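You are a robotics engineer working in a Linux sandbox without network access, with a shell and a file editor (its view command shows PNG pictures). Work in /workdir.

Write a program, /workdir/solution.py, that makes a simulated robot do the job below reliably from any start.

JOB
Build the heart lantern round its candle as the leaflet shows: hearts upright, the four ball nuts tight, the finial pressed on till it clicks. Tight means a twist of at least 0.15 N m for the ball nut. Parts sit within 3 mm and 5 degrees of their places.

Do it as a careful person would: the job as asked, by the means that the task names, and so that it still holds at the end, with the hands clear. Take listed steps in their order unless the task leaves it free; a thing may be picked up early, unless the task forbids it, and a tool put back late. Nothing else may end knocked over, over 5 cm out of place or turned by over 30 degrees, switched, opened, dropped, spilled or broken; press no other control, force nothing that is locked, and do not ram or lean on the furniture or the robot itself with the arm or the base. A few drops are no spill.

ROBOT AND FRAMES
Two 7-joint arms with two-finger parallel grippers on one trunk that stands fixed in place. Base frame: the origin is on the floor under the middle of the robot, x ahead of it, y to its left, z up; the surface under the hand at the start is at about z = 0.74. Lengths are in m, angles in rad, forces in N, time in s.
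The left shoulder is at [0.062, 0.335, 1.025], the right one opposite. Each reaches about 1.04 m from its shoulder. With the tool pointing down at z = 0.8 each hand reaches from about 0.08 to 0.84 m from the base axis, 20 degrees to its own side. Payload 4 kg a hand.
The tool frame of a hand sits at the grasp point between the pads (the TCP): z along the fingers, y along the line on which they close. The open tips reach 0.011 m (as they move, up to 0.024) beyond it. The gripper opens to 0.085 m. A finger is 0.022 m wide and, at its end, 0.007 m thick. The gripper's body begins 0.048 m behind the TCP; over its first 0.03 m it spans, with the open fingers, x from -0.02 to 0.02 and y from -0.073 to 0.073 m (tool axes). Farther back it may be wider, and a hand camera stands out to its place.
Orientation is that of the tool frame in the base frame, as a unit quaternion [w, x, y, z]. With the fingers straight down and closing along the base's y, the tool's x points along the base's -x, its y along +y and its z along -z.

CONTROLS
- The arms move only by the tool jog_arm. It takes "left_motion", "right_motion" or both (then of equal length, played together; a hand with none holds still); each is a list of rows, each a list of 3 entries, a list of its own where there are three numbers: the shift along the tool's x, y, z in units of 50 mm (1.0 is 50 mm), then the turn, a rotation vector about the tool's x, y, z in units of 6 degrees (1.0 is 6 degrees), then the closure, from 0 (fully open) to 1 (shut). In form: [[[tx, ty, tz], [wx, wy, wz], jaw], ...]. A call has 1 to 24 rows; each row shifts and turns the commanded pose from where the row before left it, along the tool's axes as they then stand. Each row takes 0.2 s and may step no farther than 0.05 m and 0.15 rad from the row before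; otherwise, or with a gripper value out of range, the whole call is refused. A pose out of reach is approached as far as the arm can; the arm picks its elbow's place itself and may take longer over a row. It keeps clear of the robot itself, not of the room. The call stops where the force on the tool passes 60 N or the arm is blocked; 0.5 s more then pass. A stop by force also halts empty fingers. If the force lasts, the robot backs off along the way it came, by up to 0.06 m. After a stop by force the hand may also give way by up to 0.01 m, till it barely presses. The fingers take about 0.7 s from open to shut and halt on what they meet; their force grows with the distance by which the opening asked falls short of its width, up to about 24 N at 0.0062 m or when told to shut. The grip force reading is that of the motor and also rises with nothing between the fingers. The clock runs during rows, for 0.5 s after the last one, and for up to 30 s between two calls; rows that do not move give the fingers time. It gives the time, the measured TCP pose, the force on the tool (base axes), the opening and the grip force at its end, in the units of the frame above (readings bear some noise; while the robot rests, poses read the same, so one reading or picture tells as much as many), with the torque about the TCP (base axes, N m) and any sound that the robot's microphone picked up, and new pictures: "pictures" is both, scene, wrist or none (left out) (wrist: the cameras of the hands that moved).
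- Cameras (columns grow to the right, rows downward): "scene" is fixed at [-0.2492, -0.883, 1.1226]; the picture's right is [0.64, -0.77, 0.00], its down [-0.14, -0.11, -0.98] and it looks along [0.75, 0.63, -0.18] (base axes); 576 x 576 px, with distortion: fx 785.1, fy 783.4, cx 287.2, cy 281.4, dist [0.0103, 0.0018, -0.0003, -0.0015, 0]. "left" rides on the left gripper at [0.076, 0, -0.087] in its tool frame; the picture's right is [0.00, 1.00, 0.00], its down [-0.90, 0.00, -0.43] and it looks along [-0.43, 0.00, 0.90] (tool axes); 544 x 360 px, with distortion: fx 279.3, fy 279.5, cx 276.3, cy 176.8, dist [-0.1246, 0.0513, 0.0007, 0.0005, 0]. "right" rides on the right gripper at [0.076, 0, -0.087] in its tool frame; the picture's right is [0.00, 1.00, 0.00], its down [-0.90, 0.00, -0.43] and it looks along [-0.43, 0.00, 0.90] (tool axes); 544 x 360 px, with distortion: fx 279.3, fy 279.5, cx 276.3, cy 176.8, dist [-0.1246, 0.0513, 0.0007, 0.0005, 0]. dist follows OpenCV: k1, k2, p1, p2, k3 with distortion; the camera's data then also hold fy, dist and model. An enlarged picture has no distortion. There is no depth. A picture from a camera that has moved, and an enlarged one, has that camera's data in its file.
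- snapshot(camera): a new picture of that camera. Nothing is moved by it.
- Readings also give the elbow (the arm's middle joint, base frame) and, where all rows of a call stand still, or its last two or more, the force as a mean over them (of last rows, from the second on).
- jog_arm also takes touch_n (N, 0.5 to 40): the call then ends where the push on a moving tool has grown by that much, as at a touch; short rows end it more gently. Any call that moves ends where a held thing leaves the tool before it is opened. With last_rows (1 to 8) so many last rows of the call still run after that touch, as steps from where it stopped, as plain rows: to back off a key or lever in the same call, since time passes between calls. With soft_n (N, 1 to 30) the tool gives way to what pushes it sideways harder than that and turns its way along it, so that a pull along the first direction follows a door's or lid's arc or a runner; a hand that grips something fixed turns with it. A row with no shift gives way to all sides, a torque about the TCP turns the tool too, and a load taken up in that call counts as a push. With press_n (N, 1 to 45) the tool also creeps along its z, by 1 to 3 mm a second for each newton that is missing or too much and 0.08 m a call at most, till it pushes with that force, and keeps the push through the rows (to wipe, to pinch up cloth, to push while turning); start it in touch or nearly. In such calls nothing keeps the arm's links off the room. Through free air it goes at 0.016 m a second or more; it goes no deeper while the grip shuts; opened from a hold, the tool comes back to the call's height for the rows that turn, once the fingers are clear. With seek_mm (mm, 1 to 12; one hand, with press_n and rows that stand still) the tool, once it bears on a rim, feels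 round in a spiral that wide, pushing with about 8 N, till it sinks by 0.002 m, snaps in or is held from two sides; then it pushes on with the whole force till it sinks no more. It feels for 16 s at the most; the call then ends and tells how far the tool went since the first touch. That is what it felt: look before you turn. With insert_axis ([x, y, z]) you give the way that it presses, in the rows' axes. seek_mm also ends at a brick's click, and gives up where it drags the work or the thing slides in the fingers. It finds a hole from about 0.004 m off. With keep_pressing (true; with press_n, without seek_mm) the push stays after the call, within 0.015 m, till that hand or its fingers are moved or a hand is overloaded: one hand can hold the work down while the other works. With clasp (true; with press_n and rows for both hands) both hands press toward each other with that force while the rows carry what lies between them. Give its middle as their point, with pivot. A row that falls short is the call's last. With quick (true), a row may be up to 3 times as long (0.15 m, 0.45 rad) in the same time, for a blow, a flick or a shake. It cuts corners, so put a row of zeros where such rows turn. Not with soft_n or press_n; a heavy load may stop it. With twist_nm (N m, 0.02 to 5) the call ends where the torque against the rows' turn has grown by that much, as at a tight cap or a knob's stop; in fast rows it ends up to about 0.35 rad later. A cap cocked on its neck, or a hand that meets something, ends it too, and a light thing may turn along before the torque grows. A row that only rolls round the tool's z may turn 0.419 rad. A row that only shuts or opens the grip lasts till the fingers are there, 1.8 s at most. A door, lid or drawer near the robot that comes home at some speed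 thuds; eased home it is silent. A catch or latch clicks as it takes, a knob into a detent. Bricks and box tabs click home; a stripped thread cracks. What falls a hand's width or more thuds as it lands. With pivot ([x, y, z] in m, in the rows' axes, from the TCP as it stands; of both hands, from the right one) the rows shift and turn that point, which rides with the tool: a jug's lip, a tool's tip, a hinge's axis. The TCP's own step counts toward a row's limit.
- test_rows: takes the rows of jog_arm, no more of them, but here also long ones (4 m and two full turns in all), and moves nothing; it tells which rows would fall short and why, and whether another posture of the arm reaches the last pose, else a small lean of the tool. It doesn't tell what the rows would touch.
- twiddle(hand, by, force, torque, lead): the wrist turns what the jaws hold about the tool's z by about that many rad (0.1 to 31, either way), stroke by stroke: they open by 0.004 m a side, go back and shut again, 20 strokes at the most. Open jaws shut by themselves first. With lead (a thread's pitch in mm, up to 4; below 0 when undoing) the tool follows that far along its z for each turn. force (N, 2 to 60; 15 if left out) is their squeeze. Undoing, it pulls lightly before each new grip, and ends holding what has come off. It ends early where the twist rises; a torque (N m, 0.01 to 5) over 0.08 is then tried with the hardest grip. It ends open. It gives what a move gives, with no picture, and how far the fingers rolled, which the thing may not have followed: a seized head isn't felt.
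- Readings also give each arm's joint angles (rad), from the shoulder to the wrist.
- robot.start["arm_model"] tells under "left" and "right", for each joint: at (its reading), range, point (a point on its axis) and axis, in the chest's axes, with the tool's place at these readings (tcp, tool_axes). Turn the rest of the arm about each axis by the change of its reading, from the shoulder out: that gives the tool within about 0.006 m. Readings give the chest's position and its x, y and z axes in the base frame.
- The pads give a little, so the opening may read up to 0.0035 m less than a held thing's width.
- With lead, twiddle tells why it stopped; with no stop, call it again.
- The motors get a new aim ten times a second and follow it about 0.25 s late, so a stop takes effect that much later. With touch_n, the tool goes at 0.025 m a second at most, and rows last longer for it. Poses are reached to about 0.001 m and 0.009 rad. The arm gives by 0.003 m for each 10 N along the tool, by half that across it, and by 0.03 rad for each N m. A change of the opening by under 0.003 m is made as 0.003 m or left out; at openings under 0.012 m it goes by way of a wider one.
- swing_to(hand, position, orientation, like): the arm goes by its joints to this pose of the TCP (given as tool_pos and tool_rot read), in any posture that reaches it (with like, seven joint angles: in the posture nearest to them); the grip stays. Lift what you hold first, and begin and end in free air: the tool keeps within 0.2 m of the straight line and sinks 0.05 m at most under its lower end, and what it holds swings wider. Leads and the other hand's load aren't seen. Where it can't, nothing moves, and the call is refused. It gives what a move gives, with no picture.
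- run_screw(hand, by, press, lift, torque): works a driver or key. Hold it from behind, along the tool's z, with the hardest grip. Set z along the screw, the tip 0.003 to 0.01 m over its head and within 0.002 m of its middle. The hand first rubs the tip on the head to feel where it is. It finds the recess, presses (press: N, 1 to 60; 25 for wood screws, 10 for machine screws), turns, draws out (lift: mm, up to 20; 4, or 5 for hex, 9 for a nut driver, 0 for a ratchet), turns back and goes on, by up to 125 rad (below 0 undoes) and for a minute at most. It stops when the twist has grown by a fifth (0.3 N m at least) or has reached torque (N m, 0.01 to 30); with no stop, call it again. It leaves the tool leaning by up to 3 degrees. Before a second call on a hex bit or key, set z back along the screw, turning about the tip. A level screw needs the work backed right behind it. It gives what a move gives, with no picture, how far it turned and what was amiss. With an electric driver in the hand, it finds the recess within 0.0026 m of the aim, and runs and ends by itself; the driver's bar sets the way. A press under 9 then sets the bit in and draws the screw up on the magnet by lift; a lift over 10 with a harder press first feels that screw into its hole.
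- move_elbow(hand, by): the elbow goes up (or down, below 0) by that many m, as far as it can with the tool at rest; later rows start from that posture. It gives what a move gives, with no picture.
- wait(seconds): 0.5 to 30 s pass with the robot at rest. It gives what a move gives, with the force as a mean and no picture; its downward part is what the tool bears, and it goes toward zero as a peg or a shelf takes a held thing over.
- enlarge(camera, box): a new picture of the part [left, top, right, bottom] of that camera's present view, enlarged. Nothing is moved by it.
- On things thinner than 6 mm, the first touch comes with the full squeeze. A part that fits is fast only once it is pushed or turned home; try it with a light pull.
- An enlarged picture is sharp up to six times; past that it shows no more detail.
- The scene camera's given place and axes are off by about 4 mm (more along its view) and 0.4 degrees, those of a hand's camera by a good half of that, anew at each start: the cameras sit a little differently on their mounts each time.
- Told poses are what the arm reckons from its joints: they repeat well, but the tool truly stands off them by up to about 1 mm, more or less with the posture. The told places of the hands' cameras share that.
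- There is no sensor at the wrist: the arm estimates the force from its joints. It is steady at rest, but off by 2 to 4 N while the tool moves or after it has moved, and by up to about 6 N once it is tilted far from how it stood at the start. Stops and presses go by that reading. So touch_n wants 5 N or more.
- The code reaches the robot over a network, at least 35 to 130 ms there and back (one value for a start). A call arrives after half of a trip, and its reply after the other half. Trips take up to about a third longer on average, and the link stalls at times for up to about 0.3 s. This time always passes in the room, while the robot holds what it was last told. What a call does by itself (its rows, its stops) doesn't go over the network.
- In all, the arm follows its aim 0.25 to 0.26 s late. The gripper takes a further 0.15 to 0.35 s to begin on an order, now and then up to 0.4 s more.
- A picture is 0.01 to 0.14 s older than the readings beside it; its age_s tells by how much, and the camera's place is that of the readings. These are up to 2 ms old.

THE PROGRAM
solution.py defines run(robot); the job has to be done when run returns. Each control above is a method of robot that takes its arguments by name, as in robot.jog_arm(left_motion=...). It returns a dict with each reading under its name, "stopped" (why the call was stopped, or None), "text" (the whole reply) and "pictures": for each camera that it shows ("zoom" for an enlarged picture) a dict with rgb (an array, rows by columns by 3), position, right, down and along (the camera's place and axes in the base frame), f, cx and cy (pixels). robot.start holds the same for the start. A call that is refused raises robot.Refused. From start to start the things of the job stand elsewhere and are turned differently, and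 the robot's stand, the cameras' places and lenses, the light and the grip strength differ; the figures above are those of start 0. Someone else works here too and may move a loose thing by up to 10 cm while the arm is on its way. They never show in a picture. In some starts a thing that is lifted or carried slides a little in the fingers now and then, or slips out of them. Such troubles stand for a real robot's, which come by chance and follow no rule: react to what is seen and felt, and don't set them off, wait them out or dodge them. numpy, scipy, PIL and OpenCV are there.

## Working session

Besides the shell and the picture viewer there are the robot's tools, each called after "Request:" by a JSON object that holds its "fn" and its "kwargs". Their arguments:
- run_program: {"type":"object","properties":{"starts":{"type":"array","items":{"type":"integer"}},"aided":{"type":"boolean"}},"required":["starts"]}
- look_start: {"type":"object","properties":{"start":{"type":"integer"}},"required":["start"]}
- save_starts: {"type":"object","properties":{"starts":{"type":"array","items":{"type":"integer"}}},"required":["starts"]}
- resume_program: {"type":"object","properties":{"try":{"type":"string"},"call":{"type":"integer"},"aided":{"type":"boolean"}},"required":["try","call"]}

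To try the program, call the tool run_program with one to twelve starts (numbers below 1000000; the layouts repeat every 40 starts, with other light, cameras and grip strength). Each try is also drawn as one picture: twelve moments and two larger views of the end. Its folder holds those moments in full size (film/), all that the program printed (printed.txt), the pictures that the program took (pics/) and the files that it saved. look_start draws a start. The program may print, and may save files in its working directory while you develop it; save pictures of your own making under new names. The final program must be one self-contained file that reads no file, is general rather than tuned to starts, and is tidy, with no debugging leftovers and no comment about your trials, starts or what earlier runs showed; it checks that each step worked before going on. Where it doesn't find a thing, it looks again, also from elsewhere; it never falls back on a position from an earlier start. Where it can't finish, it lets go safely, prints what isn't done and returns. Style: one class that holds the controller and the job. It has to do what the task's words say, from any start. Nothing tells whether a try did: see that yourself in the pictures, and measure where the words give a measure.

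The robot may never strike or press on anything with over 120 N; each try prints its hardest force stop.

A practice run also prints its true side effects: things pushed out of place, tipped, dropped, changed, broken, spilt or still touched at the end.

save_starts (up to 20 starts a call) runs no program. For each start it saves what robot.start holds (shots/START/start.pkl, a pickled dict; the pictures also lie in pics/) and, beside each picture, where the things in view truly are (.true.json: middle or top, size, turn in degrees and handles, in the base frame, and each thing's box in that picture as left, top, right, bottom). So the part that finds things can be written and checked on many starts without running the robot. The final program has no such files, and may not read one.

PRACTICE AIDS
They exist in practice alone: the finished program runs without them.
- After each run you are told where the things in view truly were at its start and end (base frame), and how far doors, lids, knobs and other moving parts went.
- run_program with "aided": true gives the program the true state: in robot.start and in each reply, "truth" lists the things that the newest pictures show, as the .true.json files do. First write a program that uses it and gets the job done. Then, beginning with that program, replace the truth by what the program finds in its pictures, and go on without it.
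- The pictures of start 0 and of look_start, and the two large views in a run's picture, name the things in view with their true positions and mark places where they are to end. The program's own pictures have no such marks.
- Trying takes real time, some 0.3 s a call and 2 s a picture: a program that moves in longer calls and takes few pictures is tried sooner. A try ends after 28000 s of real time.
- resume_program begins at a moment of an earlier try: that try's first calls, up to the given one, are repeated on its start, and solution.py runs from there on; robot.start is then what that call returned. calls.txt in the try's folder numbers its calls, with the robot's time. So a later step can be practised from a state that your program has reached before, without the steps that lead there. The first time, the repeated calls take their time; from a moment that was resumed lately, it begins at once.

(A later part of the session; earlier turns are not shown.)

View /workdir/v/a.png

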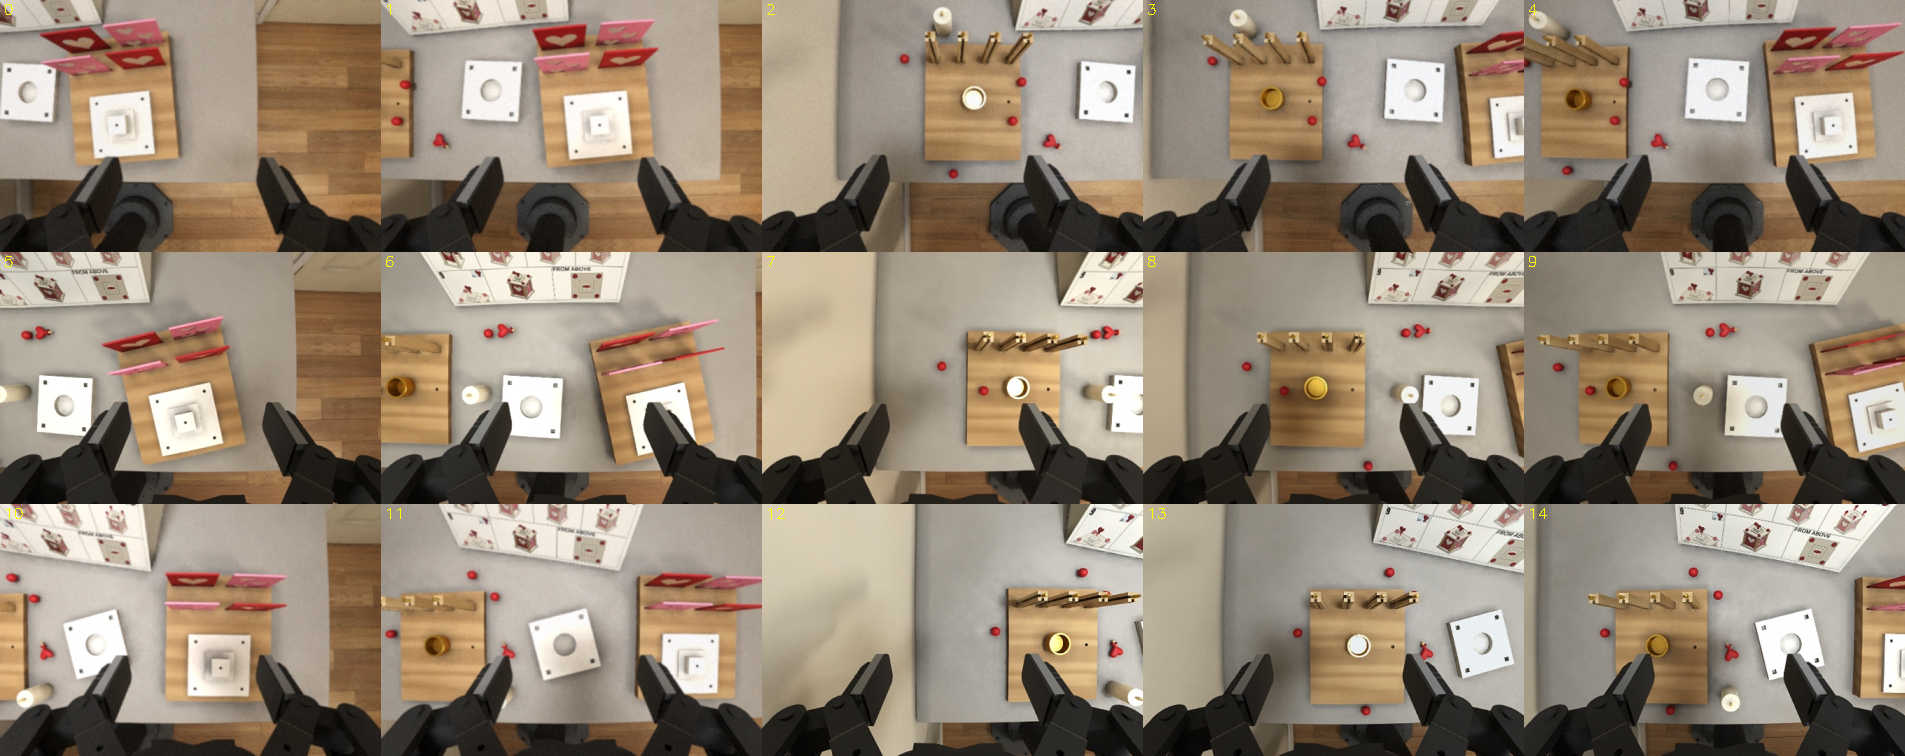

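```bash
cd /workdir && ls && cat src/10_head.py src/20_kit.py
```

```text
__pycache__
build.py
ckpt
core0.py
dev.py
lantern.py
lib0.py
mont.py
pics
runs
shots
solution.py
src
start0
t1.py
t2.py
v
vis0.py
x_survey.py
"""Builds the heart lantern round its candle, step by step as the leaflet shows."""

from itertools import product
from types import SimpleNamespace

import cv2
import numpy as np
from scipy.ndimage import map_coordinates
from scipy.optimize import least_squares
from scipy.spatial.transform import Rotation

MM = 0.001
DEG = np.pi / 180
UP = np.array([0.0, 0.0, 1.0])
TABLE = 0.74
HANDS = ("left", "right")


# ---------------------------------------------------------------- geometry

def turn(vector):
    return Rotation.from_rotvec(vector).as_matrix()


def turn_of(matrix):
    return Rotation.from_matrix(matrix[:3, :3]).as_rotvec()


def frame(place=(0, 0, 0), rotation=None, yaw=0.0):
    pose = np.eye(4)
    pose[:3, :3] = turn(yaw * UP) if rotation is None else rotation
    pose[:3, 3] = place
    return pose


def inverse(pose):
    return frame(-pose[:3, :3].T @ pose[:3, 3], pose[:3, :3].T)


def apply(pose, points):
    return np.asarray(points) @ pose[:3, :3].T + pose[:3, 3]


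def raised(pose, height):
    return frame(height * UP) @ pose


def yaw_of(pose):
    return np.arctan2(pose[1, 0], pose[0, 0])


def tilt_of(pose):
    return np.arccos(np.clip(pose[2, 2], -1, 1))


def wrap(angle, period=2 * np.pi):
    return (angle + period / 2) % period - period / 2


def apart(a, b):
    """Level distance between two poses."""
    return np.linalg.norm(a[:2, 3] - b[:2, 3])


def align(a, b):
    """The smallest rotation that turns direction a into direction b."""
    axis = np.cross(a, b)
    size = np.linalg.norm(axis)
    return turn(axis / max(size, 1e-12) * np.arctan2(size, np.dot(a, b)))


def downward(place, yaw=0.0, pitch=0.0):
    """A tool pose with the fingers down; a positive pitch lowers the camera's side."""
    return frame(place, turn(yaw * UP) @ turn([0, np.pi - pitch, 0]))


def disc(radius, z=0.0, x=0.0, y=0.0, count=48):
    angle = np.arange(count) * 2 * np.pi / count
    return np.column_stack([x + radius * np.cos(angle), y + radius * np.sin(angle),
                            np.full(count, z)]) * MM


def corners(xs, ys, zs):
    return np.array(list(product(xs, ys, zs)), float) * MM


def square(half, z=0.0, x=0.0, y=0.0):
    return corners((x - half, x + half), (y - half, y + half), (z,))


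def ball(radius, count=500):
    z = (2 * np.arange(count) + 1) / count - 1
    angle, ring = np.arange(count) * np.pi * (3 - 5 ** 0.5), np.sqrt(1 - z * z)
    return np.column_stack([ring * np.cos(angle), ring * np.sin(angle), z]) * radius * MM


def block(xs, ys, zs, rounding=0.0):
    """A solid between these bounds (mm), its upright edges rounded: (middle, half size, rounding)."""
    low, high = np.sort([xs, ys, zs], axis=1).T * MM
    return (low + high) / 2, (high - low) / 2, rounding * MM


def pillar(half, zs, rounded=False):
    return block((-half, half), (-half, half), zs, half if rounded else 0.0)


def filling(solid, spacing=0.009):
    """Points all over a solid's surface."""
    middle, half, rounding = solid
    points = np.array(list(product(*[np.linspace(-h, h, int(2 * h / spacing) + 2) for h in half])))
    points = points[(abs(points) > half - 1e-9).any(1)]
    if rounding:
        points[:, :2] *= rounding / np.maximum(np.hypot(*points[:, :2].T), rounding)[:, None]
    return points + middle


def distance(points, pose, solid):
    """Signed distance of points from a solid that stands at pose."""
    middle, half, rounding = solid
    out = abs(apply(inverse(pose), points) - middle) - half
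    flat = out[..., :2] + rounding
    side = np.linalg.norm(np.maximum(flat, 0), axis=-1) + np.minimum(flat.max(-1), 0) - rounding
    return (np.hypot(np.maximum(side, 0), np.maximum(out[..., 2], 0))
            + np.minimum(np.maximum(side, out[..., 2]), 0))


def shadowed(eye, points, pose, solid, margin):
    """Which points a solid hides from the eye."""
    middle, half, _ = solid
    start = apply(inverse(pose), eye) - middle
    ray = apply(inverse(pose), points) - middle - start + 1e-12
    a, b = (-half - margin - start) / ray, (half + margin - start) / ray
    enter, leave = np.minimum(a, b).max(-1), np.maximum(a, b).min(-1)
    return (enter < leave) & (leave > 0) & (enter < 1 - 3 * margin / np.linalg.norm(ray, axis=-1))


# ---------------------------------------------------------------- the gripper

OPENING = 0.0853
CAMERA = frame([0.0757, 0, -0.0866], turn([0, -25.5 * DEG, 0]) @ turn(90 * DEG * UP))


def tip_reach(width):
    """How far the fingertips reach beyond the TCP at this opening."""
    return np.sqrt(0.0575 ** 2 - (width / 2 - 0.0057) ** 2) - 0.033


def hand_solids(width):
    """The fingers, palm, cameras and wrist, in the tool frame."""
    pad, tip = width / 2 / MM, tip_reach(width) / MM
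    knuckle = 64 + 10 * width / OPENING
    solids = [block((-21, 21), (-43, 43), (-103, -48)), pillar(39, (-220, -103), True),
              block((-56, -32), (-18, 18), (-121, -82)), block((30, 100), (-14, 14), (-125, -86)),
              block((30, 82), (-47, 47), (-173, -148)), pillar(47, (-350, -220), True)]
    for side in (-1, 1):
        for half, inner, outer, zs in ((11, pad, pad + 7.5, (tip - 38, tip)),
                                       (11, pad + 7, pad + 14, (tip - 38, tip - 6)),
                                       (20, max(pad - 4, 1), pad + 14, (tip - 68, tip - 38)),
                                       (14, pad, min(pad + 36, knuckle), (tip - 62, tip - 38)),
                                       (14, 35, knuckle, (-98, tip - 62))):
            solids.append(block((-half, half), (side * inner, side * outer), zs))
    return solids


# ---------------------------------------------------------------- the kit (mm)
# A part's origin is the middle of its foot; a nut's is the middle of its ball, and the
# finial's lies between its lobes. A post's grooves face its +x and +y, a panel's front its -y.

CORNERS = [(-55, -55), (55, -55), (55, 55), (-55, 55)]
PANEL = [block((-50.5, 50.5), (-2, 2), (0, 128))]
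SOLIDS = {
    "post rack": [block((-140, 140), (-115, 115), (0, 15))],
    "panel rack": [block((-155, 155), (-125, 125), (0, 30))],
    "base": [pillar(72, (0, 18))],
    "cup": [pillar(27, (0, 29), True)],
    "candle": [pillar(20, (0, 70), True), pillar(5, (70, 89), True)],
    "post": [pillar(5, (0, 12)), pillar(9, (12, 141)), pillar(3, (141, 156), True)],
    "red panel": PANEL,
    "pink panel": PANEL,
    "roof": [pillar(72, (0, 8)), pillar(31, (8, 14)), pillar(18, (14, 34))],
    "nut": [pillar(12, (-9, 12), True)],
    "finial": [block((-18, 18), (-7, 7), (-12, 11)), pillar(8, (-28, -12), True),
               pillar(3, (-40, -28), True)],
}

# Outlines to be found in pictures: (points whose convex outline it is, colour, +1 where the
# inside has more of that colour, -1 where it has less, 0 where either may be).
OUTLINES = {
    "base": [(square(72, 18), "white", 1), (disc(27.6, 18), "white", -1)]
    + [(square(5.3, 18, x, y), "white", -1) for x, y in CORNERS],
}
COLOURS = {"white": (0, 0.3, 0.7), "warm": (1, 0, -1), "red": (1, -1, 0), "light": (0.4, 0.4, 0.2)}


class Trouble(Exception):
    """A step didn't work out."""
```

```bash
cd /workdir && cat src/30_motion.py src/40_vision.py dev.py build.py x_survey.py
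```

```text
class LanternBuilder:
    """The controller and the job."""

    def __init__(self, robot):
        self.robot = robot
        self.reading = dict(robot.start)
        self.aim = {hand: self.tool(hand) for hand in HANDS}
        self.jaw = {hand: 0.0 for hand in HANDS}
        self.mount = {hand: np.eye(4) for hand in HANDS}
        self.held = {hand: None for hand in HANDS}
        self.things = []
        self.fixtures = []
        chest = frame(self.reading["chest position"], np.array(self.reading["chest axes"]).T)
        model = self.reading["arm_model"]
        self.shoulder = {hand: apply(chest, model[hand]["point"][1]) for hand in HANDS}
        chain = np.array(model["left"]["point"][1::2] + [model["left"]["tcp"]])
        self.links = np.linalg.norm(np.diff(chain, axis=0), axis=1)

    # ------------------------------------------------------------ readings

    def call(self, control, **arguments):
        reply = getattr(self.robot, control)(**arguments)
        self.reading.update(reply)
        return reply

    def tool(self, hand):
        w, x, y, z = self.reading[hand + "_tool_rot"]
        return frame(self.reading[hand + "_tool_pos"], Rotation.from_quat([x, y, z, w]).as_matrix())

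    def width(self, hand):
        return self.reading[hand + "_grip_width"]

    def force(self, hand):
        return np.array(self.reading[hand + "_contact_force"])

    # ------------------------------------------------------------ reach and room

    def stretch(self, hand, pose):
        """From the shoulder to the wrist."""
        return apply(pose, -self.links[2] * UP) - self.shoulder[hand]

    def posture(self, hand, pose):
        """The joint angles that reach a pose with the elbow up."""
        upper, fore = self.links[:2]
        way = self.stretch(hand, pose)
        span = np.clip(np.linalg.norm(way), upper - fore + MM, upper + fore - MM)
        heading = np.arctan2(way[1], way[0])
        bend = np.arccos((span ** 2 - upper ** 2 - fore ** 2) / (2 * upper * fore))
        lift = (np.arctan2(np.hypot(*way[:2]), way[2])
                - np.arccos((upper ** 2 + span ** 2 - fore ** 2) / (2 * upper * span)))
        wrist = (turn(heading * UP) @ turn([0, lift + bend, 0])).T @ pose[:3, :3]
        side = 1 if hand == "left" else -1
        return np.array([-side * heading, lift, 0, bend, side * np.arctan2(wrist[1, 2], wrist[0, 2]),
                         tilt_of(wrist), side * np.arctan2(-wrist[2, 1], wrist[2, 0])])

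    def slack(self, hand, pose):
        """How much farther the wrist could reach."""
        return self.links[:2].sum() - 0.011 - np.linalg.norm(self.stretch(hand, pose))

    def reaches(self, hand, pose):
        if self.slack(hand, pose) < 0:
            return False
        joints = abs(self.posture(hand, pose))
        return joints[3] < 2.3 and joints[4] < 2.0 and 0.3 < joints[5] < 1.9 and joints[6] < 2.65

    def leaned(self, hand, pose):
        """The pose with the wrist leant toward the shoulder as far as the reach demands."""
        for _ in range(40):
            if self.slack(hand, pose) >= 0:
                break
            axis = np.cross(pose[:3, 2], pose[:3, 3] - self.shoulder[hand])
            pose = frame(pose[:3, 3], turn(axis / np.linalg.norm(axis) * DEG) @ pose[:3, :3])
        return pose

    def obstacles(self, without=()):
        """(pose, solid) of all that stands about."""
        skipped = [*without, *self.held.values()]
        return self.fixtures + [(thing.pose, solid) for thing in self.things
                                if not any(thing is other for other in skipped)
                                for solid in SOLIDS[thing.kind]]

    def body(self, width, thing=None, grip=None):
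        """Points on the hand and on what it holds, in the tool frame."""
        points = [filling(solid) for solid in hand_solids(width)]
        if thing:
            points += [apply(grip, filling(solid)) for solid in SOLIDS[thing.kind]]
        return np.vstack(points)

    def clearance(self, poses, body, without=(), enough=0.03):
        """The least distance between a body at these poses and the things about."""
        points = np.vstack([apply(pose, body) for pose in poses])
        least = enough
        for pose, solid in self.obstacles(without):
            middle, size = apply(pose, solid[0]), abs(pose[:3, :3]) @ solid[1] + enough
            near = points[points[:, 2] < middle[2] + size[2]]
            near = near[(abs(near - middle) < size).all(1)]
            if len(near):
                least = min(least, distance(near, pose, solid).min())
        return least

    # ------------------------------------------------------------ moving

    def between(self, hand, start, goal, step):
        """Poses from start to goal; the wrist rolls the way that its joint allows."""
        def split(pose):
            lean = align(-UP, pose[:3, 2])
            return np.r_[pose[:3, 3], turn_of(lean), yaw_of(lean.T @ pose[:3, :3])]

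        first, change = split(start), split(goal) - split(start)
        short = wrap(change[6])
        for roll in (short, short - np.copysign(2 * np.pi, short)):
            change[6] = roll
            count = int(max(np.linalg.norm(change[:3]) / step,
                            (np.linalg.norm(change[3:6]) + abs(roll)) / min(0.13, 6 * step))) + 1
            path = [frame(p[:3], turn(p[3:6]) @ turn(p[6] * UP) @ np.diag([1, -1, -1]))
                    for p in first + np.outer(np.arange(1, count + 1) / count, change)]
            wrist = [self.reading[hand + "_joint angles"][6]]
            wrist += [self.posture(hand, pose)[6] for pose in path]
            if abs(short) < 0.1 or abs(np.unwrap(wrist)[-1]) < np.pi:
                break
        return path

    def follow(self, hand, path, rest=0, **options):
        """Runs through the poses; gives the last reply."""
        rows, last = [], self.aim[hand]
        for pose in list(path) + [path[-1]] * rest:
            change = inverse(last) @ pose
            shift, spin = change[:3, 3], turn_of(change)
            parts = int(max(np.linalg.norm(shift) / 0.0495, np.linalg.norm(spin) / 0.148)) + 1
            rows += [[(turn(-spin * k / parts) @ shift / parts / 0.05).tolist(),
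                      (spin / parts / (6 * DEG)).tolist(), self.jaw[hand]] for k in range(parts)]
            last = pose
        for first in range(0, len(rows), 24):
            reply = self.call("jog_arm", **{hand + "_motion": rows[first:first + 24]}, **options)
            if reply["stopped"]:
                break
        error = inverse(last) @ self.tool(hand)
        astray = np.linalg.norm(error[:3, 3]) > 0.012 or np.linalg.norm(turn_of(error)) > 0.06
        self.aim[hand] = self.tool(hand) if reply["stopped"] or astray or "press_n" in options else last
        return reply

    def move(self, hand, goal, step=0.03, rest=0, **options):
        return self.follow(hand, self.between(hand, self.aim[hand], goal, step), rest, **options)

    def travel(self, hand, goal):
        """Up, across at the lowest height that clears everything, and down to the goal."""
        start, thing = self.aim[hand], self.held[hand]
        body = self.body(self.width(hand), thing, thing.grip if thing else None)
        for height in np.arange(max(start[2, 3], goal[2, 3]), 1.3, 0.02):
            over = [raised(pose, height - pose[2, 3]) for pose in (start, goal)]
            across = [self.leaned(hand, pose) for pose in self.between(hand, *over, 0.04)]
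            if self.clearance([self.leaned(hand, over[0])] + across, body) > 0.016:
                break
        legs = [self.between(hand, start, over[0], 0.035), across, self.between(hand, over[1], goal, 0.03)]
        for leg in legs:
            leg = [self.leaned(hand, pose) for pose in leg]
            if abs(leg[-1] - self.aim[hand]).max() < 1e-6:
                continue
            if self.follow(hand, leg)["stopped"]:
                raise Trouble(f"the {hand} hand was stopped on its way")
            if abs(self.reading[hand + "_joint angles"][2]) > 0.45 and self.reaches(hand, leg[-1]):
                self.call("move_elbow", hand=hand, by=0.2)
        error = inverse(self.leaned(hand, goal)) @ self.tool(hand)
        if np.linalg.norm(error[:3, 3]) > 0.006 or np.linalg.norm(turn_of(error)) > 0.04:
            raise Trouble(f"the {hand} hand didn't get to its place")

    def set_jaw(self, hand, width):
        """Opens or shuts the fingers; gives the opening that they come to."""
        self.jaw[hand] = float(np.clip(1 - width / OPENING, 0, 1))
        self.follow(hand, [self.aim[hand]])
        return self.width(hand)

    def park(self, hand):
        self.travel(hand, downward([0.45, 1.15 * self.shoulder[hand][1], 1.08], np.pi))

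    # ------------------------------------------------------------ pictures

    def view_of(self, hand, picture):
        axes = np.column_stack([picture["right"], picture["down"], picture["along"]])
        told = frame(picture["position"], Rotation.from_matrix(axes).as_matrix())
        return SimpleNamespace(
            hand=hand, rgb=np.asarray(picture["rgb"], np.float32), told=told, eye=told @ self.mount[hand],
            tool=told @ inverse(CAMERA), width=self.width(hand), layers={},
            focus=np.array([picture["f"], picture.get("fy", picture["f"])]),
            middle=np.array([picture["cx"], picture["cy"]]), bend=np.array(picture.get("dist", [0] * 5)))

    def look(self, hand, point=None, half=0.04):
        """A picture of the hand's camera: the whole view, or enlarged round a point."""
        if point is None:
            return self.view_of(hand, self.call("snapshot", camera=hand)["pictures"][hand])
        whole = self.view_of(hand, self.robot.start["pictures"][hand])
        eye = self.tool(hand) @ CAMERA @ self.mount[hand]
        size = np.array(whole.rgb.shape[1::-1])
        reach = half * whole.focus[1] / max(apply(inverse(eye), point)[2], 0.02)
        reach = np.clip(reach, size[1] / 12, size[1] / 2) * size / size[1]
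        middle = np.clip(self.project(whole, point, eye), reach, size - reach)
        box = [int(round(value)) for value in (*(middle - reach), *(middle + reach))]
        return self.view_of(hand, self.call("enlarge", camera=hand, box=box)["pictures"]["zoom"])

    @staticmethod
    def project(view, points, eye=None):
        local = apply(inverse(view.eye if eye is None else eye), points)
        x, y = np.moveaxis(np.clip(local[..., :2] / np.maximum(local[..., 2:], MM), -3, 3), -1, 0)
        k1, k2, p1, p2, k3 = view.bend
        r2 = x * x + y * y
        gain = 1 + r2 * (k1 + r2 * (k2 + r2 * k3))
        return np.stack([x * gain + 2 * p1 * x * y + p2 * (r2 + 2 * x * x),
                         y * gain + 2 * p2 * x * y + p1 * (r2 + 2 * y * y)], -1) * view.focus + view.middle

    @staticmethod
    def layer(view, colour):
        if colour not in view.layers:
            view.layers[colour] = cv2.GaussianBlur(view.rgb @ np.float32(COLOURS[colour]), (0, 0), 0.9)
        return view.layers[colour]

    def visible(self, view, points, covers=()):
        """Which points are in the picture, behind neither the fingers nor the given solids."""
        pixels, size = self.project(view, points), np.array(view.rgb.shape[1::-1])
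        seen = ((pixels > 3) & (pixels < size - 4)).all(-1)
        for solid in hand_solids(view.width)[6:] + hand_solids(view.width)[:1]:
            seen[seen] = ~shadowed(view.eye[:3, 3], points[seen], view.tool, solid, 1.5 * MM)
        for pose, solid in covers:
            seen[seen] = ~shadowed(view.eye[:3, 3], points[seen], pose, solid, 0.7 * MM)
        return seen

    # ------------------------------------------------------------ fitting outlines to pictures

    def trace(self, view, cloud):
        """Points along the convex outline of a cloud, with the outward normals in the picture."""
        local = apply(inverse(view.eye), cloud)
        flat = local[:, :2] / np.maximum(local[:, 2:], MM) * view.focus
        ring = cv2.convexHull(flat.astype(np.float32), returnPoints=False)[:, 0]
        ring = np.r_[ring, ring[0]]
        run = np.r_[0, np.cumsum(np.linalg.norm(np.diff(flat[ring], axis=0), axis=1))]
        count = int(np.clip(run[-1] / 5, 12, 400))
        along = (np.arange(count) + 0.5) / count * run[-1]
        points, ahead, behind = (np.column_stack([np.interp(along + offset, run, cloud[ring, k], period=run[-1])
                                                  for k in range(3)]) for offset in (0, 1.5, -1.5))
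        tangent = self.project(view, ahead) - self.project(view, behind)
        normals = np.column_stack([tangent[:, 1], -tangent[:, 0]])
        return points, normals / np.maximum(np.linalg.norm(normals, axis=1), 1e-9)[:, None]

    def edges(self, view, outlines, pose, reach, covers):
        """Looks across the outlines for edges: rows of point, normal, pixel found, scale, strength."""
        rows = [np.zeros((0, 9))]
        for cloud, colour, sense in outlines:
            points, normals = self.trace(view, apply(pose, cloud))
            seen = self.visible(view, points, covers)
            if not seen.any():
                continue
            points, normals = points[seen], normals[seen]
            pixels = self.project(view, points)
            scale = apply(inverse(view.eye), points)[:, 2] / view.focus[0]
            span = np.ceil(max(reach / np.median(scale), 2.5))
            steps = np.arange(-span - 1.5, span + 1.6, 0.5)
            across = pixels[:, None] + steps[:, None] * normals[:, None]
            sideways = normals[:, None, ::-1] * [1, -1]
            profile = np.mean([map_coordinates(self.layer(view, colour), (across + k * sideways).T[::-1],
                                               order=1, mode="nearest").T for k in (-1.5, 0, 1.5)], 0)
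            slope, steps = profile[:, :-4] - profile[:, 4:], steps[2:-2]
            slope = slope * sense if sense else abs(slope)
            peaks = (slope[:, 1:-1] >= slope[:, :-2]) & (slope[:, 1:-1] > slope[:, 2:])
            liking = peaks * np.sqrt(np.maximum(slope[:, 1:-1], 0)) * np.exp(-(steps[1:-1] / span) ** 2)
            best, row = liking.argmax(1) + 1, np.arange(len(points))
            low, top, high = (slope[row, best + k] for k in (-1, 0, 1))
            offset = steps[best] + 0.25 * np.clip((low - high) / np.minimum(low - 2 * top + high, -1e-6), -1, 1)
            rows.append(np.column_stack([apply(inverse(pose), points), normals, pixels + offset[:, None] * normals,
                                         scale, top * (liking.max(1) > 0)]))
        return np.vstack(rows)

    def fit(self, views, outlines, pose, play, pivot=None, reach=0.004, covers=(), calibrate=False):
        """Fits outlines to pictures. play is how far (mm, degrees) the pose may be off along and about
        the pivot's axes. Gives the pose and the share of the outline in view that was found."""
        pivot = frame(pose[:3, 3]) if pivot is None else pivot
        play = np.r_[play, [2.5, 2.5, 2.5, 0.3, 0.3, 0.3] if calibrate else [0] * 6] * np.repeat([MM, DEG] * 2, 3)
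        free, relative = play > 0, inverse(pivot) @ pose

        def unpack(values):
            change = np.zeros(12)
            change[free] = values * play[free]
            return pivot @ frame(change[:3], turn(change[3:6])) @ relative, frame(change[6:9], turn(change[9:]))

        def misses(values, found):
            trial, mount = unpack(values)
            return np.concatenate([
                ((self.project(view, apply(trial, rows[:, :3]), view.told @ mount if calibrate else None)
                  - rows[:, 5:7]) * rows[:, 3:5]).sum(1) * rows[:, 7] for view, rows in zip(views, found)])

        def cost(values, found, slop):
            miss = misses(values, found) / slop
            return np.r_[np.sign(miss) * np.sqrt(np.log1p(miss ** 2)), values * 0.7]

        values = np.zeros(free.sum())
        for span in np.geomspace(reach, 0.8 * MM, 5):
            rows = [self.edges(view, outlines, pose, span, covers) for view in views]
            found = [part[part[:, 8] > 5] for part in rows]
            if sum(map(len, found)) < 8:
                return pose, 0.0
            values = least_squares(cost, values, args=(found, span / 3), max_nfev=12).x
            pose, mount = unpack(values)
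            if calibrate:
                self.mount[views[0].hand] = mount
                for view in views:
                    view.eye = view.told @ mount
        tolerance = np.maximum(0.5 * MM, 0.8 * np.concatenate([part[:, 7] for part in found]))
        return pose, np.sum(abs(misses(values, found)) < tolerance) / sum(map(len, rows))

import pickle, time, os, sys, traceback
np.set_printoptions(suppress=True, linewidth=200)
def brief(T): return f"({T[0,3]*1e3:.1f},{T[1,3]*1e3:.1f},{T[2,3]*1e3:.1f}) y{np.degrees(yaw_of(T)):.1f} t{np.degrees(min(tilt_of(T),np.pi-tilt_of(T))):.1f}"
class Dev(LanternBuilder):
    ncall=0; nfit=0; verbose=True; draw=True
    def __init__(s,robot,resume=None):
        s.t0=time.time()
        if resume:
            s.__dict__.update(pickle.load(open(f'/workdir/ckpt/{resume}.pkl','rb'))); s.robot=robot
            robot.start['pictures']=s.pics0; s.t0=time.time()
        else:
            LanternBuilder.__init__(s,robot); s.pics0=robot.start['pictures']
            s.tag='%d'%(abs(hash(tuple(robot.start['right_tool_pos'])))%1000)
    def save(s,name):
        d={k:v for k,v in s.__dict__.items() if k!='robot'}
        pickle.dump(d,open(f'ckpt_{name}.pkl','wb')); print(f'== CKPT {name} call {s.ncall} t {s.reading["t"]} real {time.time()-s.t0:.0f}')
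    def call(s,control,**a):
        r=LanternBuilder.call(s,control,**a); s.ncall+=1
        if control in('snapshot','enlarge'): return r
        h=a.get('hand') or ('left' if 'left_motion' in a else 'right')
        ex={k:v for k,v in r.items() if k not in('text','pictures','t','stopped','truth') and not k.startswith(('left_','right_','chest','stopped')) and 'joints allow' not in k}
        opt={k:(round(v,3) if isinstance(v,float) else v) for k,v in a.items() if not k.endswith('motion') and k not in('hand','insert_axis','pivot')}
        if s.verbose or ex or r['stopped']:
            print(f"  #{s.ncall} t{r['t']:.0f} {h[0]} {'' if control=='jog_arm' else control}",brief(s.tool(h)),'F',r[h+'_contact_force'],'Mz',r[h+'_wrist_torque'][2],'w%.1f'%(r[h+'_grip_width']*1e3),'q%.1f,%.1f'%tuple(r[h+'_joint angles'][2::4]),opt or '',(r['stopped'] or '')[:110].replace('stopped in row','STOP').replace('the force on the tool changed by as much as was asked; the commanded pose now lies on ','touch ')[:90],ex or '')
        return r
    def view_of(s,hand,picture):
        v=LanternBuilder.view_of(s,hand,picture); v.n=s.ncall; return v
    def fit(s,views,outlines,pose,play,pivot=None,reach=0.004,covers=(),**k):
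        out=LanternBuilder.fit(s,views,outlines,pose,play,pivot,reach,covers,**k); s.nfit+=1
        who=sys._getframe(1).f_code.co_name
        d=inverse(frame(pose[:3,3]))@out[0]
        if s.verbose: print(f'  fit{s.nfit} {who} #{s.ncall}',brief(out[0]),'d',np.round(d[:3,3]*1e3,1),'q%.2f'%out[1])
        if s.draw:
            ims=[]
            for v in views[-2:]:
                im=cv2.resize(v.rgb[:,:,::-1].astype(np.uint8),None,fx=1.5,fy=1.5,interpolation=cv2.INTER_CUBIC)
                rows=s.edges(v,outlines,out[0],0.001,covers)
                for P,r in zip(s.project(v,apply(out[0],rows[:,:3])),rows):
                    ok=r[8]>5 and abs((P-r[5:7])@r[3:5])*r[7]<max(.0005,.8*r[7])
                    cv2.circle(im,tuple(np.int32(((P+.5)*1.5-.5)*16)),12,(0,255,0) if ok else (255,0,255),-1,cv2.LINE_AA,4)
                ims.append(im[:536])
            cv2.imwrite(f'fit{s.nfit:03d}_{who}.jpg',np.hstack(ims),[1,88])
        return out
    def scene(s,point,half):
        v=LanternBuilder.view_of(s,'left',s.pics0['scene']); u=s.project(v,np.array(point),v.told); r=half*v.focus[0]/apply(inverse(v.told),point)[2]
        return s.call('enlarge',camera='scene',box=[int(np.clip(x,0,576)) for x in(u[0]-r,u[1]-r,u[0]+r,u[1]+r)])
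    def truth(s,name,r=None): return [t for t in (r or s.reading).get('truth',[]) if t['name'].endswith(name)]
import glob,sys
src=''.join(open(f).read() for f in sorted(glob.glob('/workdir/src/*.py')))
open('/workdir/lantern.py','w').write(src)
if len(sys.argv)>1:
    src+='\n\n'+open('/workdir/dev.py').read()+'\n\n'+open(sys.argv[1]).read()
open('/workdir/solution.py','w').write(src)
compile(src,'solution.py','exec')
def run(robot):
    s=Dev(robot); V=[]; s.verbose=False
    for h in HANDS: s.park(h)
    for h,ys in(('right',(-0.36,-0.14)),('left',(0.44,0.25,0.06))):
        for y in ys:
            s.travel(h,downward([0.56,y,1.11],np.pi,-25.5*DEG)); s.follow(h,[s.aim[h]]); V.append(s.look(h)); V[-1].truth=s.reading.get('truth')
        s.park(h)
    for v in V: v.rgb=v.rgb.astype(np.uint8)
    pickle.dump(V,open('survey.pkl','wb'))
```

```bash
cd /workdir && ls runs runs/007_start0 runs/00[1-6]*/ v | head -150; cat start0/pics/000_scene.json | head -50; cat shots/0/pics/*scene.true.json | head -c 3500
```

```text
runs:
002_start0
003_start0
004_start0
005_start0
006_start1
007_start0
008_start11
008_start13
008_start16
008_start19
008_start2
008_start6
008_start9

runs/002_start0/:
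calls.txt
film
film.png
pics
printed.txt
solution.py

runs/003_start0/:
calls.txt
film
film.png
pics
printed.txt
solution.py

runs/004_start0/:
calls.txt
film
film.png
pics
printed.txt
solution.py

runs/005_start0/:
calls.txt
film
film.png
pics
printed.txt
solution.py

runs/006_start1/:
calls.txt
film
film.png
pics
printed.txt
solution.py

runs/007_start0:
calls.txt
film
film.png
pics
printed.txt
solution.py
survey.pkl

v:
a.png
b.png
lefts.png
rights.png
scenes.png
{"position": [-0.2492, -0.883, 1.1226], "right": [0.6433, -0.7656, 0.0], "down": [-0.1354, -0.1138, -0.9842], "along": [0.7535, 0.6332, -0.1768], "f": 785.1, "cx": 287.2, "cy": 281.4, "fy": 783.4, "dist": [0.0103, 0.0018, -0.0003, -0.0015, 0], "model": "radial", "age_s": 0.055}{"time_s": 0.0, "things": [{"name": "lantern base", "centre": [0.653, -0.019, 0.749], "size": [0.144, 0.144, 0.018], "yaw": 92.0, "tilt": 0, "foot_top_z": [0.74, 0.758], "box": [179, 354, 303, 400]}, {"name": "corner post", "centre": [0.776, 0.36, 0.821], "size": [0.018, 0.018, 0.156], "yaw": -103.0, "tilt": 0, "foot_top_z": [0.743, 0.899], "box": [141, 256, 155, 327]}, {"name": "red heart panel", "centre": [0.773, -0.226, 0.807], "size": [0.101, 0.004, 0.128], "yaw": -86.0, "tilt": 0, "foot_top_z": [0.743, 0.871], "box": [361, 304, 418, 376]}, {"name": "corner post", "centre": [0.763, 0.303, 0.821], "size": [0.018, 0.018, 0.156], "yaw": -103.0, "tilt": 0, "foot_top_z": [0.743, 0.899], "box": [154, 259, 168, 332]}, {"name": "pink heart panel", "centre": [0.781, -0.354, 0.807], "size": [0.101, 0.004, 0.128], "yaw": -86.0, "tilt": 0, "foot_top_z": [0.743, 0.871], "box": [432, 314, 499, 392]}, {"name": "corner post", "centre": [0.749, 0.247, 0.821], "size": [0.018, 0.018, 0.156], "yaw": -103.0, "tilt": 0, "foot_top_z": [0.743, 0.899], "box":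 [168, 262, 182, 337]}, {"name": "red heart panel", "centre": [0.726, -0.357, 0.807], "size": [0.101, 0.004, 0.128], "yaw": -86.0, "tilt": 0, "foot_top_z": [0.743, 0.871], "box": [415, 321, 484, 402]}, {"name": "corner post", "centre": [0.736, 0.19, 0.821], "size": [0.018, 0.018, 0.156], "yaw": -103.0, "tilt": 0, "foot_top_z": [0.743, 0.899], "box": [183, 267, 198, 343]}, {"name": "pink heart panel", "centre": [0.718, -0.229, 0.807], "size": [0.101, 0.004, 0.128], "yaw": -86.0, "tilt": 0, "foot_top_z": [0.743, 0.871], "box": [342, 309, 401, 384]}, {"name": "gold candle cup", "centre": [0.663, 0.296, 0.769], "size": [0.054, 0.054, 0.029], "yaw": -103.0, "tilt": 0, "foot_top_z": [0.755, 0.784], "box": [109, 322, 139, 343]}, {"name": "battery pillar candle", "centre": [0.733, 0.108, 0.784], "size": [0.04, 0.04, 0.089], "yaw": 85.0, "tilt": 0, "foot_top_z": [0.74, 0.829], "box": [209, 309, 232, 360]}, {"name": "lantern roof", "centre": [0.59, -0.301, 0.787], "size": [0.144, 0.144, 0.034], "yaw": -86.0, "tilt": 0, "foot_top_z": [0.77, 0.804], "box": [286, 379, 433, 436]}, {"name": "ball nut", "centre": [0.668, 0.399, 0.766], "size": [0.024, 0.024, 0.021], "yaw": 154.0, "tilt": 0, "foot_top_z": [0.755, 0.776], "box": [88, 321, 99, 333]}, {"name": "ball nut", "centre": [0.533, 0.002, 0.751], "size": [0.024, 0.024, 0.021], "yaw": 50.0, "tilt": 0, "foot_top_z": [0.74, 0.761], "box": [170, 381, 186, 397]}, {"name": "ball nut", "centre": [0.654, 0.163, 0.751], "size": [0.024, 0.024, 0.021], "yaw": 180.0, "tilt": 0, "foot_top_z": [0.74, 0.761], "box": [161, 349, 174, 362]}, {"name": "ball nut", "centre": [0.8, 0.398, 0.751], "size": [0.024, 0.024, 0.021], "yaw": -169.0, "tilt": 0, "foot_top_z": [0.74, 0.761]}]}
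```

View /workdir/start0/pics/000_scene.png

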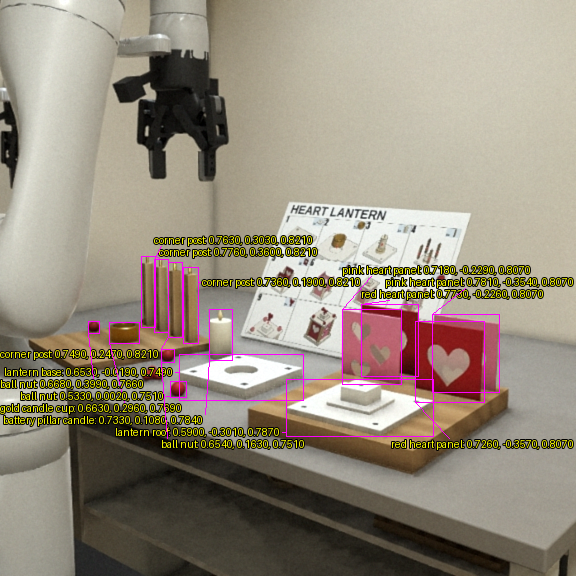

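```bash
cd /workdir && cat mont.py && cat > sv.py <<'EOF'
import pickle,sys,numpy as np,cv2,glob
from lantern import *
def load(k):
    f=glob.glob(f'/workdir/runs/*_start{k}/survey.pkl')[-1]
    V=pickle.load(open(f,'rb'))
    for v in V: v.rgb=v.rgb.astype(np.float32); v.layers={}
    return V
if __name__=='__main__':
    rows=[]
    for k in sys.argv[1:]:
        V=load(k); ims=[v.rgb[:,:,::-1].astype(np.uint8) for v in V]
        rows.append(np.hstack([ims[2],ims[3],ims[4]])); rows.append(np.hstack([ims[1],ims[0],0*ims[0]]))
    cv2.imwrite('v/a.png',np.vstack(rows))
EOF
python3 build.py && python3 sv.py 0 9; for r in 002_start0 003_start0 004_start0 005_start0 006_start1; do echo $r; ls runs/$r/pics | grep png | tr '\n' ' '; echo; done
```

```text
import cv2, numpy as np, sys
def mont(files,out,cols,scale=1.0,labels=None):
    ims=[cv2.imread(f) if isinstance(f,str) else f for f in files]
    ims=[cv2.resize(i,None,fx=scale,fy=scale,interpolation=cv2.INTER_AREA if scale<1 else cv2.INTER_CUBIC) for i in ims]
    h=max(i.shape[0] for i in ims); w=max(i.shape[1] for i in ims)
    rows=(len(ims)+cols-1)//cols
    M=np.zeros((rows*h,cols*w,3),np.uint8)
    for k,i in enumerate(ims):
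        if i.ndim==2: i=cv2.cvtColor(i,cv2.COLOR_GRAY2BGR)
        i=i.copy()
        lab=labels[k] if labels else (files[k].split('/')[-1][:-4] if isinstance(files[k],str) else str(k))
        cv2.putText(i,str(lab),(3,14),0,0.5,(0,255,255),1)
        M[k//cols*h:k//cols*h+i.shape[0],k%cols*w:k%cols*w+i.shape[1]]=i
    cv2.imwrite(out,M)
if __name__=='__main__':
    mont(sys.argv[4:],sys.argv[1],int(sys.argv[2]),float(sys.argv[3]))
002_start0
000_left.png 000_right.png 000_scene.png 001_zoom.png 002_zoom.png 003_zoom.png 004_zoom.png 005_zoom.png 006_zoom.png 007_zoom.png 
003_start0
000_left.png 000_right.png 000_scene.png 002_right.png 003_zoom.png 004_zoom.png 005_zoom.png 006_zoom.png 008_right.png 009_zoom.png 013_left.png 014_zoom.png 016_left.png 017_zoom.png 021_left.png 022_zoom.png 
004_start0
000_left.png 000_right.png 000_scene.png 002_zoom.png 003_zoom.png 004_zoom.png 005_zoom.png 
005_start0
000_left.png 000_right.png 000_scene.png 002_right.png 003_zoom.png 006_right.png 007_zoom.png 009_right.png 010_zoom.png 013_right.png 014_zoom.png 016_right.png 017_zoom.png 019_right.png 020_zoom.png 023_right.png 024_zoom.png 026_right.png 027_zoom.png 032_zoom.png 036_zoom.png 039_zoom.png 043_zoom.png 046_zoom.png 049_zoom.png 053_zoom.png 058_left.png 059_zoom.png 061_left.png 062_zoom.png 065_left.png 066_zoom.png 068_left.png 069_zoom.png 
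006_start1
000_left.png 000_right.png 000_scene.png 009_zoom.png 014_left.png 020_left.png 028_left.png 034_left.png 038_left.png 043_left.png 046_left.png 050_zoom.png 051_zoom.png 057_zoom.png 058_zoom.png 061_zoom.png 063_zoom.png 066_left.png 069_left.png 073_zoom.png 074_zoom.png 
```

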